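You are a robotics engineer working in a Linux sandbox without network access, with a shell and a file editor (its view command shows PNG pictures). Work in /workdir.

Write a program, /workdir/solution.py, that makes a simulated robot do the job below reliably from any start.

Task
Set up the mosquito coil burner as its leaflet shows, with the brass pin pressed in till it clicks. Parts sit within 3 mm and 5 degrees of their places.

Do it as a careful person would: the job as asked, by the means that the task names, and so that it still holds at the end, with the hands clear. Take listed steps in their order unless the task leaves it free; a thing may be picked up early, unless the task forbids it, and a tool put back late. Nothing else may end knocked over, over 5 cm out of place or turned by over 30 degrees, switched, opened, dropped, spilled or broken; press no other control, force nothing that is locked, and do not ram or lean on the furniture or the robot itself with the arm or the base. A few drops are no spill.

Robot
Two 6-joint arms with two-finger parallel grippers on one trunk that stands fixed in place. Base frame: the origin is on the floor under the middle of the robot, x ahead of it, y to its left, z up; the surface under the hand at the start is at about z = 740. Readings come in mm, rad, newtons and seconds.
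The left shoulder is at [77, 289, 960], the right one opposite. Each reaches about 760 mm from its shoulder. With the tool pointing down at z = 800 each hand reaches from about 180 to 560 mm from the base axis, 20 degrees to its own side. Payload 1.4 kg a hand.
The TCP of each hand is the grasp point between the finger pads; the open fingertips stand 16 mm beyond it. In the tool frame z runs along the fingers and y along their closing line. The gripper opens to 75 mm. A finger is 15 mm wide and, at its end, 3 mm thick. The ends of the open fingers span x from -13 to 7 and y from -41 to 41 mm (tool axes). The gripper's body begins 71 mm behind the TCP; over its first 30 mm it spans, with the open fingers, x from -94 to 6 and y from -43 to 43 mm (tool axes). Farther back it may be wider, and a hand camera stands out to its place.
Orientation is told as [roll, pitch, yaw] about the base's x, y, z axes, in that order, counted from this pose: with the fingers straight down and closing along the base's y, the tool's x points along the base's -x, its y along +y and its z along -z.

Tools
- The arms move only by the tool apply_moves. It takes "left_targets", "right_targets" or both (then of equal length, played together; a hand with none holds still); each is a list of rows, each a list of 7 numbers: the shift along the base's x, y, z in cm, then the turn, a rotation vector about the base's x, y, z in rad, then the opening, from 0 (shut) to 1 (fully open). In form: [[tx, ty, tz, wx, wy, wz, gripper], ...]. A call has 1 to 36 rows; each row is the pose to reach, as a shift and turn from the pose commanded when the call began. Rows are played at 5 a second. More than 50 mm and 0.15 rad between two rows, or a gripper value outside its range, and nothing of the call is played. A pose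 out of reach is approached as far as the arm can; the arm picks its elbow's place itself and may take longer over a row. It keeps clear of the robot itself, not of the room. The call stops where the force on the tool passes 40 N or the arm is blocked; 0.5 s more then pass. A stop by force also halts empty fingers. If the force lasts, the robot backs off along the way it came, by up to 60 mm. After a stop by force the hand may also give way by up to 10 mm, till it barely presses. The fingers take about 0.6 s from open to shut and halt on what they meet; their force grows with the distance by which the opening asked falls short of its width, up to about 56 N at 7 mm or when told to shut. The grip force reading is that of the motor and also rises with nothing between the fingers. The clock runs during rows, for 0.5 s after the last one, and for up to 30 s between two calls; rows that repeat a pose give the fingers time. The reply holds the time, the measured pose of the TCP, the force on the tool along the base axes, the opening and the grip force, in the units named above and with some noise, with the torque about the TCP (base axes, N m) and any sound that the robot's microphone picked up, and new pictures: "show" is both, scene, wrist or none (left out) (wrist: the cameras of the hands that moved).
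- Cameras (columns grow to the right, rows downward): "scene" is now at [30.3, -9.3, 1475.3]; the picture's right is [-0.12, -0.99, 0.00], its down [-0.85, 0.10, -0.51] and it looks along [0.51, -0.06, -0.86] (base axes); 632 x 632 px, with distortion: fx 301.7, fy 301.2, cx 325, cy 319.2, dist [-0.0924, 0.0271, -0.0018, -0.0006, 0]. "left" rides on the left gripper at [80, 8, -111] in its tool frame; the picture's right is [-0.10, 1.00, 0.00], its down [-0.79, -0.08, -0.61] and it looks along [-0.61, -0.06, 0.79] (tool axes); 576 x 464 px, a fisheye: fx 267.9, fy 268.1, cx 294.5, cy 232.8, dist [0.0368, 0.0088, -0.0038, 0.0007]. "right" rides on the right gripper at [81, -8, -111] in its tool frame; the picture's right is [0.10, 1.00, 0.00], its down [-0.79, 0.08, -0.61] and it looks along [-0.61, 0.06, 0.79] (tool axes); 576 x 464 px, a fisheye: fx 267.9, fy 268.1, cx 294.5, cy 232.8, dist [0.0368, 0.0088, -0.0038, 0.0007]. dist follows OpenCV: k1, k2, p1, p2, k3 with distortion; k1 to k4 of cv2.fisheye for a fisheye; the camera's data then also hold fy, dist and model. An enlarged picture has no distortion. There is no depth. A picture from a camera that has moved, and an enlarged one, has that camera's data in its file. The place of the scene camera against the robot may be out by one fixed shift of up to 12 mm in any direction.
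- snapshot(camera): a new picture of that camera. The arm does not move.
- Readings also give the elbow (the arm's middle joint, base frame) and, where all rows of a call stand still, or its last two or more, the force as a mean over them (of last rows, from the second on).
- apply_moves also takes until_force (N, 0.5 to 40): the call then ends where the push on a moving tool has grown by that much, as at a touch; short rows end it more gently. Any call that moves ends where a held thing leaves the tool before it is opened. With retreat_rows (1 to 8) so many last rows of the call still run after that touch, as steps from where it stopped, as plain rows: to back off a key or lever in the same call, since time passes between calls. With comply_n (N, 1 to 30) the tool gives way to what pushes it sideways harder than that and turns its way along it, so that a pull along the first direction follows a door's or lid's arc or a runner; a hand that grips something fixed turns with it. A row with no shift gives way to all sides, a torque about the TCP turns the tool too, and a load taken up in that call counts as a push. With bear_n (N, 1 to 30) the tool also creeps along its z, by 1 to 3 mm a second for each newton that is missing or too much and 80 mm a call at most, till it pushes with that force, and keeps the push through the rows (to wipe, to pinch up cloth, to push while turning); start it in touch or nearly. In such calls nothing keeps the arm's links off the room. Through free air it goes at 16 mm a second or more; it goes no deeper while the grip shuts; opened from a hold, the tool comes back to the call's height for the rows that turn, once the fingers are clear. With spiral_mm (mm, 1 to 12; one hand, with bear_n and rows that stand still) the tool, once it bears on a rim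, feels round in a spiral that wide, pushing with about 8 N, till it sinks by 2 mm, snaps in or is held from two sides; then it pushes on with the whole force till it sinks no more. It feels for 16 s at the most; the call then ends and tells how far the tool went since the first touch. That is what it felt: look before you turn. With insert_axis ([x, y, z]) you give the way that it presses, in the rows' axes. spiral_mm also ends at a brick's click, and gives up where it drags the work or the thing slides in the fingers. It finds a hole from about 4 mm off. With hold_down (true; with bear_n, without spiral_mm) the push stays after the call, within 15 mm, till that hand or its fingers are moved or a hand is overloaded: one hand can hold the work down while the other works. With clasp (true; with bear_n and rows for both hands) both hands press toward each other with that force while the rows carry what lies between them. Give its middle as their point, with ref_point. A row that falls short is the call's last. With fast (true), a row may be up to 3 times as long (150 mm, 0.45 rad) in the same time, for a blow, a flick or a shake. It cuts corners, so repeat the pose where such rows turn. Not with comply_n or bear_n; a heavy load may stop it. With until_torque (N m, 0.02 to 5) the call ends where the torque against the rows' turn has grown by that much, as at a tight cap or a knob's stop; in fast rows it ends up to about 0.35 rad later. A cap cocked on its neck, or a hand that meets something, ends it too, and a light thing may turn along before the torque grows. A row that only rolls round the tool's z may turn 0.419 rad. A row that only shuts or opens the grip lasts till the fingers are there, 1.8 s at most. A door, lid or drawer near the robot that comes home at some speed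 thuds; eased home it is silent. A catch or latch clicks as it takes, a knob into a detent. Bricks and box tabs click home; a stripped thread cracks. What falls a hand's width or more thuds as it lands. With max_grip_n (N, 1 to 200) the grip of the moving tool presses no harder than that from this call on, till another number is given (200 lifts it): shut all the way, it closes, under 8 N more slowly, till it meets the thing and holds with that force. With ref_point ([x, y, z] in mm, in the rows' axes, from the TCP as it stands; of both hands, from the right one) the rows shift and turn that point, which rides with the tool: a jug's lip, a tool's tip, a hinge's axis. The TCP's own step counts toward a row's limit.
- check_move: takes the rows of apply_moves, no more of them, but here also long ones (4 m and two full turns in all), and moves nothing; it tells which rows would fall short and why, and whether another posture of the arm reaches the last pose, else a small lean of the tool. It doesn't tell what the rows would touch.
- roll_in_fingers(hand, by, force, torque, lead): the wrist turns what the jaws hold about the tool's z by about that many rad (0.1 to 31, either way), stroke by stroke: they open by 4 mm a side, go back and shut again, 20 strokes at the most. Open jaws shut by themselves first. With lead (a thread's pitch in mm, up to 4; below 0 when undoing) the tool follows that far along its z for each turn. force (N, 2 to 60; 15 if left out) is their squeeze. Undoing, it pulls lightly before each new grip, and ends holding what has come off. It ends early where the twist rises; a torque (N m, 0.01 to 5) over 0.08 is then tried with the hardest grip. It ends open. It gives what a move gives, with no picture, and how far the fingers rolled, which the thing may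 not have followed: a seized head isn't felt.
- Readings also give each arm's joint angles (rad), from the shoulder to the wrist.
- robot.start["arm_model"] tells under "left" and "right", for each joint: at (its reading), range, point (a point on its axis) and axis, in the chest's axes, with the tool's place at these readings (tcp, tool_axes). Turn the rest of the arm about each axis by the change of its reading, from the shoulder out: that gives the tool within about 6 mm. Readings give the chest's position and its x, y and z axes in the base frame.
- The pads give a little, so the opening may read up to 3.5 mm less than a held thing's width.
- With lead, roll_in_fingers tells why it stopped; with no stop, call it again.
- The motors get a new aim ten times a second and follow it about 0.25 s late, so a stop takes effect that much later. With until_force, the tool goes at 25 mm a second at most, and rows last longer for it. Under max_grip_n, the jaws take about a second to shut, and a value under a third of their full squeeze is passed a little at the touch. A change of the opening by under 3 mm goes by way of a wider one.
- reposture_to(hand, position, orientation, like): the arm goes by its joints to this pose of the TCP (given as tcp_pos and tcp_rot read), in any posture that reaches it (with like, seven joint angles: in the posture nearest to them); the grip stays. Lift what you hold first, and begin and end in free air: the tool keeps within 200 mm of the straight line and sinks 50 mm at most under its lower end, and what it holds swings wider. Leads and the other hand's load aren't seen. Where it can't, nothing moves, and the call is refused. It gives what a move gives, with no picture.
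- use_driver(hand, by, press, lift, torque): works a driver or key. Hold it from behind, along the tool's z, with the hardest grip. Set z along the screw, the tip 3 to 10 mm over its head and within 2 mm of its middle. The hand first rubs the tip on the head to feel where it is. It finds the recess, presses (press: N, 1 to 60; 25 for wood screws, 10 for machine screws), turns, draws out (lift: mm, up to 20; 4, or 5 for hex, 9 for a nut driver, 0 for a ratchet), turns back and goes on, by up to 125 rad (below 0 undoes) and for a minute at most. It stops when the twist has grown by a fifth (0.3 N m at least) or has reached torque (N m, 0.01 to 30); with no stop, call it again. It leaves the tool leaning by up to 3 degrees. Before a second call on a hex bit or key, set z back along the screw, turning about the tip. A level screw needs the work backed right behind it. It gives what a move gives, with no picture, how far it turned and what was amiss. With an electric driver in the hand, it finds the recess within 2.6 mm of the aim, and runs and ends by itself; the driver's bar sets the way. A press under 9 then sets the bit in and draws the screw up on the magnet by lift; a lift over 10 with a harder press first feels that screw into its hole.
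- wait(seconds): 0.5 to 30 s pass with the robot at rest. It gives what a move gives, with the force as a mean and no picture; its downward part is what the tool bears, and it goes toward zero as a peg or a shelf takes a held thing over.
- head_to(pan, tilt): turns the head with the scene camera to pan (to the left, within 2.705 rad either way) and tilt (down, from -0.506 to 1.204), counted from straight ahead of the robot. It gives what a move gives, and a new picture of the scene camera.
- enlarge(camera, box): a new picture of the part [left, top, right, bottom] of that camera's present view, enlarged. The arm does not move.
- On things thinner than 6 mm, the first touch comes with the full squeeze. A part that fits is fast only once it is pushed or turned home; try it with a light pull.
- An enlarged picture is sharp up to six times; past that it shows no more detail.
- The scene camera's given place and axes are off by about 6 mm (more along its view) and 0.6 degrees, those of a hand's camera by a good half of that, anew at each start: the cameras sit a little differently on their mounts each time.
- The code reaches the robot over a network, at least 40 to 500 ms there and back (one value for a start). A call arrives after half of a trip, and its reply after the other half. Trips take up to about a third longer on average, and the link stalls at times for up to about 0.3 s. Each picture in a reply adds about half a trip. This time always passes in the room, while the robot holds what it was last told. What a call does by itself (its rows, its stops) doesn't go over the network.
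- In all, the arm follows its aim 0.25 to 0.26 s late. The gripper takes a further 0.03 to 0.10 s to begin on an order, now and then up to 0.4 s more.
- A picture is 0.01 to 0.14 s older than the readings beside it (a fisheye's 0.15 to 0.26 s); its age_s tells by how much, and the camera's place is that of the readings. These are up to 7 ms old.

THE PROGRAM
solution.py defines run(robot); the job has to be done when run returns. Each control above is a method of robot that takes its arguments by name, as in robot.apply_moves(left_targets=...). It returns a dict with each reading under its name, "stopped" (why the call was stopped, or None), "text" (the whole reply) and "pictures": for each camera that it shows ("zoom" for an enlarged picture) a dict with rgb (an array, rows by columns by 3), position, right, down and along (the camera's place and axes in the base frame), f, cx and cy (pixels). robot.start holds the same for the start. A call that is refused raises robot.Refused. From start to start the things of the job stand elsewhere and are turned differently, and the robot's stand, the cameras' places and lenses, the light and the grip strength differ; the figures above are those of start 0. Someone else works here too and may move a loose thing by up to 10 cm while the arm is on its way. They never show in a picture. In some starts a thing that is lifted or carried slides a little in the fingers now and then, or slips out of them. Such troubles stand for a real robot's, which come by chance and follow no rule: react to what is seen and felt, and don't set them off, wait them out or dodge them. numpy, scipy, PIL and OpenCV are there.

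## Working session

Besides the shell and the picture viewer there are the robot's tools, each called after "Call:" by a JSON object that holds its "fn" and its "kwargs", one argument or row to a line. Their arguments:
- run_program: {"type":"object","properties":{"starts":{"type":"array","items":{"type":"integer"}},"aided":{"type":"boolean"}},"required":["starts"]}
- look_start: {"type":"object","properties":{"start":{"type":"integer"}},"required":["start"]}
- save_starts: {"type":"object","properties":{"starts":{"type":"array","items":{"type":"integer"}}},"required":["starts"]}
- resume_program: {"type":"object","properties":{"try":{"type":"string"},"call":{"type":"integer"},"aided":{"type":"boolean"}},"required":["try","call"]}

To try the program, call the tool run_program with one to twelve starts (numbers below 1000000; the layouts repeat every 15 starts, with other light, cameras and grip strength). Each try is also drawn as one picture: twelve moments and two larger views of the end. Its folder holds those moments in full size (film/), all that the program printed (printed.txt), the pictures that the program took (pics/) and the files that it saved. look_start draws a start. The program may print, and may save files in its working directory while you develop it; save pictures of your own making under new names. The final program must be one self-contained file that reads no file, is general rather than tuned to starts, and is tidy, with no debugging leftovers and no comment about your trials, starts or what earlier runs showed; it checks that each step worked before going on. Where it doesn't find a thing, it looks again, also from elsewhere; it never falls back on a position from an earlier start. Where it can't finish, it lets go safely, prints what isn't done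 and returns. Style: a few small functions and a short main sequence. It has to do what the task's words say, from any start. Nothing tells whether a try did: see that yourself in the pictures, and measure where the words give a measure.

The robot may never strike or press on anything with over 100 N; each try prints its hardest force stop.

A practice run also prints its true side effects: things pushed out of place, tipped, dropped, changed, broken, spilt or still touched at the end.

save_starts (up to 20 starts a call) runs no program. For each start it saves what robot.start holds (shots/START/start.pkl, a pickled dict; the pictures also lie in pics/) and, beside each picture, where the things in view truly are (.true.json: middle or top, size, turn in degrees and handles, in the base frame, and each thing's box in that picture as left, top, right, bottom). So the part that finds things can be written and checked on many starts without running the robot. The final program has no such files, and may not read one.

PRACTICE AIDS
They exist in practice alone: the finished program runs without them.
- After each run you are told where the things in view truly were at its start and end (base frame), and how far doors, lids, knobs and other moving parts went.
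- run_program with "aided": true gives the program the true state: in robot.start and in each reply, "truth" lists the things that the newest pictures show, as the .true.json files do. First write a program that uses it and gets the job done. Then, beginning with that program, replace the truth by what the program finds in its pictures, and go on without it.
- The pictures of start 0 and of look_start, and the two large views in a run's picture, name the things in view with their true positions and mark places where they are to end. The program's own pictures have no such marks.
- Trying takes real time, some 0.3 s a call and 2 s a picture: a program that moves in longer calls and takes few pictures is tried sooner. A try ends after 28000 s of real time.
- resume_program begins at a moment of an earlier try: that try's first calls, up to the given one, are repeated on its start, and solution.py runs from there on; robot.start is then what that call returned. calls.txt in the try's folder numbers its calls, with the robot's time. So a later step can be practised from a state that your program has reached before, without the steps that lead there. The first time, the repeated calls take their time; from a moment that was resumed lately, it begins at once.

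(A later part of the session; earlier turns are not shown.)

Call:
{"fn": "run_program", "kwargs": {
  "starts": [0]
}}

```text
start 0: the program ran to its end; ended at 298 s after 163 calls; force stops 0; side effects: burner cover is still touched; picture: runs/022_start0/film.png
truly, at the start (base frame, mm): burner dish middle [513.0, -100.0, 756.0], turned 62.0 degrees; ash pan middle [363.0, 117.0, 750.0], turned 34.0 degrees; mosquito coil middle [512.0, -266.0, 778.0], turned -83.0 degrees; burner cover middle [610.0, 128.0, 780.0], turned -76.0 degrees; coil pin middle [311.0, -145.0, 761.0], turned -12.0 degrees; coil rest middle [477.0, -270.0, 761.0], turned -83.0 degrees; new drag disc middle [470.0, -530.0, 744.0], turned -90.0 degrees
truly, at the end (base frame, mm): burner dish middle [513.0, -100.0, 756.0], turned 62.0 degrees; ash pan middle [513.0, -100.0, 762.0], turned 4.0 degrees; mosquito coil middle [514.0, -101.0, 795.0], turned -74.0 degrees; burner cover middle [599.0, 131.0, 782.0], turned -76.0 degrees; coil pin middle [513.0, -100.0, 783.0], turned -68.0 degrees; burner leaflet middle [820.0, -39.0, 873.0], turned -95.0 degrees; new drag disc middle [470.0, -530.0, 744.0], turned -90.0 degrees; coil rest middle [475.0, -269.0, 761.0], turned -82.0 degrees
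the dish is out of reach
Traceback (most recent call last):
  File "solution.py", line 786, in fit
    self.insert(arm, part)
    ~~~~~~~~~~~^^^^^^^^^^^
  File "solution.py", line 845, in g
    r=f(self,*a,**k)
  File "solution.py", line 729, in insert
    raise Trouble("the dish is out of reach")
<run_path>.Trouble: the dish is out of reach

During handling of the above exception, another exception occurred:

Traceback (most recent call last):
  File "solution.py", line 807, in run
    job.recover()
    ~~~~~~~~~~~^^
  File "solution.py", line 845, in g
    r=f(self,*a,**k)
  File "solution.py", line 779, in recover
    raise SystemError("loaded")
SystemError: loaded
```

```bash
cd /workdir && grep -v '^      #' runs/022_start0/log.txt | cut -c1-420 | sed -n '/^check/,$p' | head -100
```

```text
check ['right', 'ash pan']
  CHECK [ 0.8   0.25 -2.55] 0.22018467844822381 0.772652142121006
park ['right']
    glide [509.5 -98.5 824.9] miss [-0.7 -1.3 -7.8] F [ 0.3  0.4 -1.5] gap 49.2 t 101.4
    glide [ 200. -480.  960.] miss [ 4. -4.  0.] F [ 0.4 -0.4  0.6] gap 49.2 t 106.5
survey []
pick ['pin']
  plan right tilt 5 q [0.55 0.45 2.17 0.4  1.6  0.01]
    glide [ 312.7 -148.7  836.5] miss [3.8 2.1 6.7] F [-0.1 -0.1  0.1] gap 51.3 t 114.5
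    settle [ 312.  -140.   804.5] miss [1.9 0.5 1.2] F [-0.3 -0.4 -0.5] gap 51.3 t 121.5
    settle [ 312.4 -139.7  781.8] miss [0.6 0.1 0.9] F [-1.3 -0.5  0. ] gap 51.3 t 126.5
    settle [ 311.6 -140.5  770.6] miss [ 0.6 -0.3 -0. ] F [-0.2  0.8 -0.5] gap 51.3 t 131.0
    grip (0, 40) force 36.4 F [-1.3  0.3  0.5] gap 24.6 t 133.9
    glide [ 312.9 -140.1  794.9] miss [-2.2 -1.6 -5.2] F [-0.4 -0.4 -1.2] gap 24.6 t 136.2
insert ['right', 'pin']
    glide [ 310.7 -141.7  813.7] miss [-1.  -0.9 -3.9] F [ 0.2  0.7 -1.1] gap 24.6 t 137.7
    glide [ 514.  -106.5  839.2] miss [1.8 2.7 4.4] F [-2.9 -1.3 -0.9] gap 24.6 t 141.2
  OFF [ 4.47 -6.57 48.69] lean 1.2 held [0.48 0.16 9.75] bend [0.1 2.1 0.2]
    settle [510.7 -97.3 832.2] miss [-1.5 -0.1 -5.7] F [ 1.8  0.3 -0.6] gap 24.6 t 148.0
  OFF [-2.01 -2.09 30.91] lean 0.8 held [0.53 0.15 9.65] bend [0.3 2.1 0.2]
    settle [510.9 -95.6 813.9] miss [ 1.4 -0.   0.5] F [ 1.2  1.1 -0.8] gap 24.6 t 153.2
  OFF [ 1.19  0.09 19.13] lean 0.3 held [0.6  0.13 9.57] bend [0.3 2.  0.2]
    settle [511.2 -95.6 801.6] miss [1.2 0.2 0.9] F [ 3.4  1.7 -0.4] gap 24.6 t 160.8
  OFF [ 1.01 -0.37  7.36] lean 0.5 held [0.64 0.14 9.56] bend [0.2 1.7 0.2]
    settle [511.6 -95.  794.1] miss [0.8 0.1 4.8] F [ 0.1 -0.2  1.3] gap 24.6 t 166.7
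  OFF [ 1.   -0.3   4.07] lean 0.2 held [0.6  0.14 9.73] bend [0.2 1.7 0.2]
press ['right']
PRESS 10 ['right_tcp_pos: [511.5, -95.1, 791.0]', 'right_tcp_rot: [0.016, -0.127, -0.429]', 'right_wrist_force: [0.8, -0.7, 6.8]', 'right_ft_torque: [0.05, 0.02, 0.01]', 'right_finger_gap: 24.6', 'right_grasp_force: 36.3', 'right_joint angles: [0.389, 1.087, 0.0, 0.913, 1.042, 1.653, 0.813]', 'right_elbow: [295.0, -204.0, 1083.0]'] ["right joints allow a turn about the tool's z of", 'heard']
  OFF [ 0.25 -0.03 -1.24] lean 0.8 held [1.17 0.09 8.95] bend [-0.1  1.7  0.3]
PRESS 18 ['right_tcp_pos: [511.4, -95.0, 789.3]', 'right_tcp_rot: [0.012, -0.124, -0.429]', 'right_wrist_force: [2.1, 1.2, 15.2]', 'right_ft_torque: [0.01, 0.1, 0.0]', 'right_finger_gap: 24.6', 'right_grasp_force: 36.1', 'right_joint angles: [0.389, 1.094, 0.0, 0.906, 1.045, 1.653, 0.813]', 'right_elbow: [296.0, -203.1, 1081.1]'] ["right joints allow a turn about the tool's z of"]
  OFF [ 0.2  -0.01 -1.22] lean 1.1 held [1.15 0.12 8.91] bend [-0.2  1.6  0.3]
PRESS 26 ['right_tcp_pos: [510.9, -95.5, 787.4]', 'right_tcp_rot: [0.012, -0.124, -0.429]', 'right_wrist_force: [0.8, 0.3, 21.7]', 'right_ft_torque: [-0.05, 0.11, -0.03]', 'right_finger_gap: 24.6', 'right_grasp_force: 36.4', 'right_joint angles: [0.389, 1.094, 0.0, 0.913, 1.04, 1.653, 0.815]', 'right_elbow: [296.0, -203.1, 1081.1]'] ["right joints allow a turn about the tool's z of"]
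  OFF [ 0.22  0.06 -1.2 ] lean 1.4 held [1.15 0.13 8.81] bend [-0.4  1.5  0.3]
PRESS 34 ['right_tcp_pos: [508.9, -96.7, 782.6]', 'right_tcp_rot: [0.002, -0.115, -0.429]', 'right_wrist_force: [1.7, -0.1, 28.9]', 'right_ft_torque: [-0.04, 0.04, 0.0]', 'right_finger_gap: 24.6', 'right_grasp_force: 36.2', 'right_joint angles: [0.389, 1.107, 0.0, 0.909, 1.045, 1.653, 0.815]', 'right_elbow: [296.9, -203.1, 1078.1]'] ["right joints allow a turn about the tool's z of"]
  OFF [ 0.27 -0.07 -1.3 ] lean 1.4 held [1.07 0.11 8.81] bend [-0.8  1.1  0.3]
  OFF [ 0.49 -0.17 -1.1 ] lean 1.3 held [0.91 0.12 8.99] bend [0.3 1.7 0.2]
release ['right']
    grip (43.8,) force 0.0 F [-1.3  0.5 -0.1] gap 43.7 t 186.5
    glide [513.2 -95.8 824.1] miss [-1.5 -0.4 -6.4] F [-1.  -0.7 -0.5] gap 43.7 t 188.6
check ['right', 'pin']
  CHECK [ 0.59 -0.3  -1.82] 1.61146508436894 0.7359270448601516
park ['right']
    glide [511.7 -96.2 853.7] miss [-0.5  1.  -2.1] F [-0.7  0.5 -0.2] gap 43.7 t 190.7
    glide [ 200. -480.  960.] miss [1.6 0.3 1.1] F [ 0.9 -0.3  0. ] gap 43.7 t 195.6
survey []
pick ['coil']
  plan right tilt 10 q [ 0.06  0.87  1.38  0.68  1.57 -0.  ]
    glide [ 516.1 -272.1  842.3] miss [-1.6  1.2  6.8] F [-2.1  0.4 -0.5] gap 74.8 t 203.4
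    settle [ 509.9 -262.6  823.2] miss [1.  0.9 3.5] F [ 0.8 -0.4 -0.5] gap 74.8 t 211.9
    settle [ 510.9 -263.5  800.9] miss [-0.5 -0.1  2.4] F [ 0.   0.2 -0.1] gap 74.8 t 217.0
    settle [ 510.4 -263.7  789.1] miss [0.7 0.6 0.5] F [-0.2 -0.5 -0.8] gap 74.8 t 221.7
    grip (0, 6) force 4.0 F [-0.6  0.4 -0.9] gap 53.6 t 225.3
    glide [ 512.  -263.2  814.5] miss [ -3.7  -0.6 -10.4] F [ 1.1  0.  -1.4] gap 53.6 t 227.6
insert ['right', 'coil']
    glide [ 508.3 -263.8  852.1] miss [-2.9 -0.3 -9.8] F [-0.7  0.2 -0.4] gap 53.6 t 229.3
    glide [ 513.8 -106.4  852.3] miss [0.4 0.3 5.1] F [-2.1 -1.1 -0.1] gap 53.6 t 231.8
  OFF [ 3.02 -9.44 46.79] lean 0.7 held [ 1.32  0.14 11.42] bend [-1.3  1.9  0.5]
    settle [511.3 -96.8 846.6] miss [0.8 0.3 1.7] F [2.  0.4 0.6] gap 53.6 t 238.3
  OFF [-0.34  0.47 37.26] lean 0.4 held [ 1.35  0.15 11.35] bend [-1.2  1.8  0.5]
    settle [512.5 -97.  828. ] miss [-0.2 -0.   0.4] F [-1.1  0.9  0.4] gap 53.6 t 243.5
  OFF [-0.23  0.34 17.76] lean 0.1 held [ 1.36  0.16 11.33] bend [-1.2  1.7  0.5]
    settle [512.6 -97.3 815.6] miss [-0.2  0.6 -1.7] F [ 0.9  1.1 -0.7] gap 53.6 t 251.2
  OFF [-0.32 -0.35  3.38] lean 0.3 held [ 1.48  0.14 11.15] bend [-1.2  1.8  0.5]
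    settle [512.7 -96.4 809.5] miss [ 0.7 -0.6 -0.4] F [-2.2 -1.  -0.6] gap 53.6 t 256.8
  OFF [ 1.07 -0.23 -0.57] lean 0.0 held [ 1.39  0.13 10.77] bend [-1.2  1.7  0.5]
release ['right']
    grip (68.5,) force 0.0 F [0.  0.7 0.4] gap 68.5 t 259.6
    glide [513.5 -96.8 839.3] miss [-2.2 -1.8 -9.1] F [-1.3 -0.4 -1.4] gap 68.5 t 261.5
check ['right', 'coil']
  CHECK [ 0.99 -0.2  -2.02] 0.16294415397336975 0.8124053014586162
park ['right']
    glide [511.3 -98.6 854.2] miss [1.2 0.7 0.4] F [0.7 0.  0.5] gap 68.5 t 263.6
    glide [ 200. -480.  960.] miss [ 4.  -1.4 -0.3] F [ 1.1 -1.5  1.2] gap 68.5 t 268.5
survey []
pick ['cover']
  plan left tilt 35 q [0.32 0.94 1.18 0.42 1.57 0.  ]
    glide [606.3 119.1 883.2] miss [-3.6  1.6  3.4] F [-0.5  0.3 -0.4] gap 49.0 t 276.9
    settle [611.8 131.  847.2] miss [-1.5  0.2 -2.6] F [0.3 0.3 0.4] gap 49.0 t 283.0
    settle [610.8 132.  825. ] miss [ 0.4 -0.1  1.1] F [-1.5  0.7  0.2] gap 49.0 t 287.9
    settle [611.1 132.5 812.9] miss [1.5 0.2 0.3] F [ 0.7 -0.3  0.4] gap 49.0 t 292.4
    grip (0, 30) force 28.6 F [-0.3 -0.2  0.6] gap 22.3 t 295.6
    glide [612.6 132.7 837.2] miss [ -9.3   3.  -21.2] F [ 0.2 -0.2 -2.4] gap 22.3 t 297.9
insert ['left', 'cover']
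the dish is out of reach
recover []
Traceback (most recent call last):
  File "solution.py", line 803, in run
    job.fit(part)
    ~~~~~~~^^^^^^
  File "solution.py", line 786, in fit
    self.insert(arm, part)
    ~~~~~~~~~~~^^^^^^^^^^^
  File "solution.py", line 845, in g
    r=f(self,*a,**k)
  File "solution.py", line 729, in insert
    raise Trouble("the dish is out of reach")
<run_path>.Trouble: the dish is out of reach

During handling of the above exception, another exception occurred:
```

```bash
cd /workdir && grep -n '^      #\|^check\|^press\|^insert\|^pick' runs/022_start0/log.txt | cut -c1-110 | sed -n 14,100p; grep -ri "heard" runs/022_start0/*.txt | cut -c1-100 | head -3
```

```text
24:      #13 ash pan 0.76 at [357.9 121.5 755.8] lean 1.8 moved [ 0.1  0.1 -1.4] 0.1s
25:insert ['right', 'ash pan']
28:      #14 ash pan 0.75 at [ 511.5 -107.9  799.7] lean 1.2 moved [-0. -0.  0.] 0.1s
29:      #15 dish 0.76 at [513.4 -97.8 745.1] lean 0.9 moved [-1.2  8.6  5.1] 1.2s
32:      #16 ash pan 0.75 at [510.2 -96.7 802. ] lean 0.7 moved [ 0.  0. -0.] 0.1s
33:      #17 dish 0.71 at [512.6 -96.2 744.7] lean 0.6 moved [ 0.1  0.7 -0.5] 0.1s
36:      #18 ash pan 0.74 at [512.5 -97.4 781.5] lean 0.2 moved [-0. -0. -0.] 0.1s
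37:      #19 dish 0.72 at [513.1 -96.9 743.9] lean 0.3 moved [ 0.1  0.1 -0.8] 0.1s
40:      #20 ash pan 0.75 at [518.1 -96.3 775.6] lean 1.1 moved [-0. -0.  0.] 0.1s
41:      #21 dish 0.77 at [513.1 -96.8 743.6] lean 0.0 moved [-0.2 -0.2 -0.3] 0.1s
44:      #22 ash pan 0.75 at [510.8 -97.8 781.6] lean 0.4 moved [ 0.  0. -0.] 0.1s
45:      #23 dish 0.71 at [513.3 -96.8 744.2] lean 0.1 moved [ 0.2 -0.   0.6] 0.1s
48:      #24 ash pan 0.75 at [514.8 -96.3 783.7] lean 0.2 moved [-0. -0.  0.] 0.1s
49:      #25 dish 0.73 at [513.2 -96.9 744. ] lean 0.2 moved [-0.2 -0.  -0.2] 0.1s
52:      #26 ash pan 0.74 at [512.6 -96.7 783.4] lean 0.0 moved [-0. -0.  0.] 0.1s
53:      #27 dish 0.72 at [513.4 -96.1 744.3] lean 0.1 moved [0.1 1.  0.4] 0.1s
56:      #28 ash pan 0.76 at [513.9 -96.2 769.6] lean 0.1 moved [0. 0. 0.] 0.1s
57:      #29 dish 0.76 at [513.1 -96.7 743.9] lean 0.4 moved [-0.1 -0.6 -0.5] 0.1s
60:      #30 ash pan 0.75 at [514.1 -96.  755.1] lean 0.4 moved [ 0.1  0.  -0.1] 0.1s
61:      #31 dish 0.78 at [513.3 -96.3 743.5] lean 0.0 moved [ 0.   0.1 -0.3] 0.2s
66:check ['right', 'ash pan']
67:      #32 dish 0.80 at [513.2 -96.5 744.2] lean 0.1 moved [-0.1 -0.3  0.7] 0.2s
68:      #33 ash pan 0.77 at [514.  -96.3 754.2] lean 0.2 moved [-0.1 -0.3 -1. ] 0.2s
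74:      #34 dish 0.88 at [ 514.7 -106.4  740.2] lean 0.7 moved [-1.3 -0.4 23.7] 0.2s
75:      #35 pin 0.90 at [ 321.2 -152.1  720.7] lean 0.8 moved [-2.8  1.9  9.4] 0.1s
76:      #36 pin 0.48 at [ 336.1 -171.7  726.4] lean 91.8 moved [ 33.6 -17.7  -6.4] 0.2s
77:      #37 coil 0.94 at [ 518.  -273.9  765.3] lean 0.5 moved [-24.   10.1  35. ] 0.3s
78:      #38 cover 0.84 at [622.8 119.6 727.2] lean 0.5 moved [-15.2  -2.4  34.3] 0.1s
79:pick ['pin']
82:      #39 pin 0.82 at [ 311.3 -140.3  738.1] lean 0.9 moved [-2.1  8.  -1.9] 1.8s
84:      #40 pin 0.66 at [ 312.8 -139.7  738.3] lean 0.4 moved [ 0.  -0.1  0.3] 0.1s
86:      #41 pin 0.67 at [ 312.6 -139.7  739.1] lean 0.5 moved [-0.6 -0.5  0.8] 0.1s
88:      #42 pin 0.69 at [ 311.7 -139.7  739.4] lean 0.4 moved [-0.7  0.4  0.3] 0.1s
91:      #43 pin 0.72 at [ 310.9 -141.9  758.5] lean 1.2 moved [ 0.8 -1.2  0. ] 0.1s
92:insert ['right', 'pin']
95:      #44 pin 0.69 at [ 516.6 -103.5  812.4] lean 0.7 moved [ 0.  -0.  -0.1] 0.0s
96:      #45 dish 0.80 at [514.3 -96.3 742.9] lean 1.8 moved [-0.2 10.1  2.9] 2.2s
99:      #46 pin 0.69 at [509.4 -97.4 795.3] lean 0.6 moved [-0.   0.   0.1] 0.1s
100:      #47 dish 0.78 at [511.4 -95.1 743.7] lean 0.3 moved [0.2 2.1 0.8] 0.2s
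103:      #48 pin 0.71 at [512.7 -95.4 783.3] lean 0.2 moved [-0.1  0.   0.1] 0.1s
104:      #49 dish 0.78 at [511.5 -95.5 743.5] lean 0.1 moved [ 0.2 -0.1 -0.2] 0.3s
107:      #50 pin 0.70 at [512.9 -95.2 771.4] lean 0.2 moved [-0.1  0.1  0. ] 0.1s
108:      #51 dish 0.79 at [511.7 -94.8 743.4] lean 0.3 moved [ 0.1  0.7 -0.1] 0.3s
111:      #52 pin 0.70 at [512.8 -94.7 767.7] lean 0.2 moved [-0.   0.  -0.2] 0.0s
112:      #53 dish 0.79 at [511.8 -94.4 742.9] lean 0.0 moved [-0.2  0.5 -0.5] 0.3s
114:press ['right']
116:      #54 pin 0.76 at [511.  -94.7 760.5] lean 0.8 moved [-0.9  0.3  0.7] 0.0s
117:      #55 dish 0.79 at [510.7 -94.8 741. ] lean 0.3 moved [-1.1 -0.4 -1.9] 0.4s
120:      #56 pin 0.76 at [510.8 -94.5 758.8] lean 1.3 moved [-0.1  0.1  0. ] 0.1s
121:      #57 dish 0.79 at [510.5 -94.5 739.3] lean 0.2 moved [-0.3  0.1 -1.7] 0.4s
124:      #58 pin 0.77 at [510.3 -94.9 757. ] lean 1.4 moved [-0.1  0.1  0.1] 0.1s
125:      #59 dish 0.79 at [510.  -95.  737.5] lean 0.2 moved [-0.7 -0.5 -1.8] 0.3s
128:      #60 pin 0.77 at [508.  -96.3 752.2] lean 1.9 moved [ 0.  -0.1  0. ] 0.1s
129:      #61 dish 0.80 at [507.5 -96.3 732.8] lean 0.6 moved [-2.6 -1.4 -4.7] 0.2s
131:      #62 pin 0.75 at [512.4 -95.2 762.6] lean 1.1 moved [ 0.3 -0.1 -0.2] 0.1s
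132:      #63 dish 0.79 at [512.3 -94.8 743. ] lean 1.2 moved [ 4.3  1.3 10.1] 0.4s
137:check ['right', 'pin']
138:      #64 dish 0.78 at [511.4 -95.4 743.6] lean 0.2 moved [ 0.  -0.   0.6] 0.4s
139:      #65 pin 0.74 at [511.8 -95.6 762.4] lean 1.6 moved [-0.1  0.  -0.1] 0.2s
145:      #66 dish 0.89 at [ 514.3 -106.2  740.4] lean 0.6 moved [-1.7 -0.2 24.1] 0.5s
146:      #67 coil 0.95 at [ 517.9 -273.9  764.9] lean 0.4 moved [-24.1  10.1  35. ] 0.4s
147:      #68 cover 0.84 at [623.  119.6 726.6] lean 0.5 moved [-15.   -4.4  34.1] 0.2s
148:pick ['coil']
151:      #69 coil 0.91 at [ 511.8 -267.1  775.6] lean 2.3 moved [-6.1  6.8 10.7] 5.1s
153:      #70 coil 0.81 at [ 512.8 -265.1  776.5] lean 0.3 moved [ 0.8 -1.   0.7] 0.9s
155:      #71 coil 0.81 at [ 512.5 -265.2  776.8] lean 0.1 moved [-0.6 -0.2  0.3] 0.4s
157:      #72 coil 0.80 at [ 512.7 -264.9  776.4] lean 0.1 moved [ 0.1  0.3 -0.4] 0.3s
160:      #73 coil 0.80 at [ 508.4 -263.6  790.5] lean 1.0 moved [-1.2  2.1 -0.4] 0.1s
161:insert ['right', 'coil']
164:      #74 coil 0.79 at [ 515.  -105.7  843.4] lean 0.7 moved [ 0.3  0.1 -0.4] 0.1s
165:      #75 dish 0.83 at [512.4 -94.9 744.1] lean 0.8 moved [-1.8 11.3  4.1] 1.8s
168:      #76 coil 0.79 at [512.7 -96.2 834.4] lean 0.3 moved [-0.  -0.   0.1] 0.2s
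169:      #77 dish 0.78 at [512.9 -96.6 744.4] lean 0.1 moved [ 1.  -0.2  0.5] 0.2s
172:      #78 coil 0.80 at [512.9 -96.6 814.5] lean 0.1 moved [-0. -0.  0.] 0.2s
173:      #79 dish 0.78 at [513.  -96.9 744. ] lean 0.1 moved [-0.1 -0.3 -0.4] 0.3s
176:      #80 coil 0.80 at [512.8 -96.5 800.2] lean 0.3 moved [-0.1 -0.1  0.2] 0.1s
177:      #81 dish 0.80 at [513.1 -96.2 744.1] lean 0.1 moved [0.  0.8 0. ] 0.2s
180:      #82 coil 0.80 at [513.8 -96.8 795.7] lean 0.0 moved [0.  0.  0.4] 0.1s
181:      #83 dish 0.80 at [512.7 -96.6 743.6] lean 0.0 moved [-0.3 -0.4 -0.5] 0.2s
186:check ['right', 'coil']
187:      #84 dish 0.81 at [513.1 -96.9 744.7] lean 0.1 moved [ 0.3 -0.3  1. ] 0.2s
188:      #85 coil 0.81 at [514.2 -97.2 795.3] lean 0.2 moved [ 0.3 -0.4 -0.4] 0.2s
194:      #86 dish 0.88 at [ 514.4 -106.2  739.9] lean 0.7 moved [-1.6 -2.2 24. ] 0.2s
195:      #87 cover 0.82 at [623.3 119.7 726.2] lean 0.5 moved [-12.7  -4.3  33.7] 0.1s
196:pick ['cover']
199:      #88 cover 0.77 at [611.4 134.2 733.9] lean 2.9 moved [-0.3 16.9 -6.1] 0.7s
201:      #89 cover 0.73 at [615.9 130.1 734.8] lean 0.2 moved [-1.3  0.9  0.8] 0.1s
runs/022_start0/log.txt:PRESS 10 ['right_tcp_pos: [511.5, -95.1, 791.0]', 'right_tcp_rot: [0.016, -0
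```

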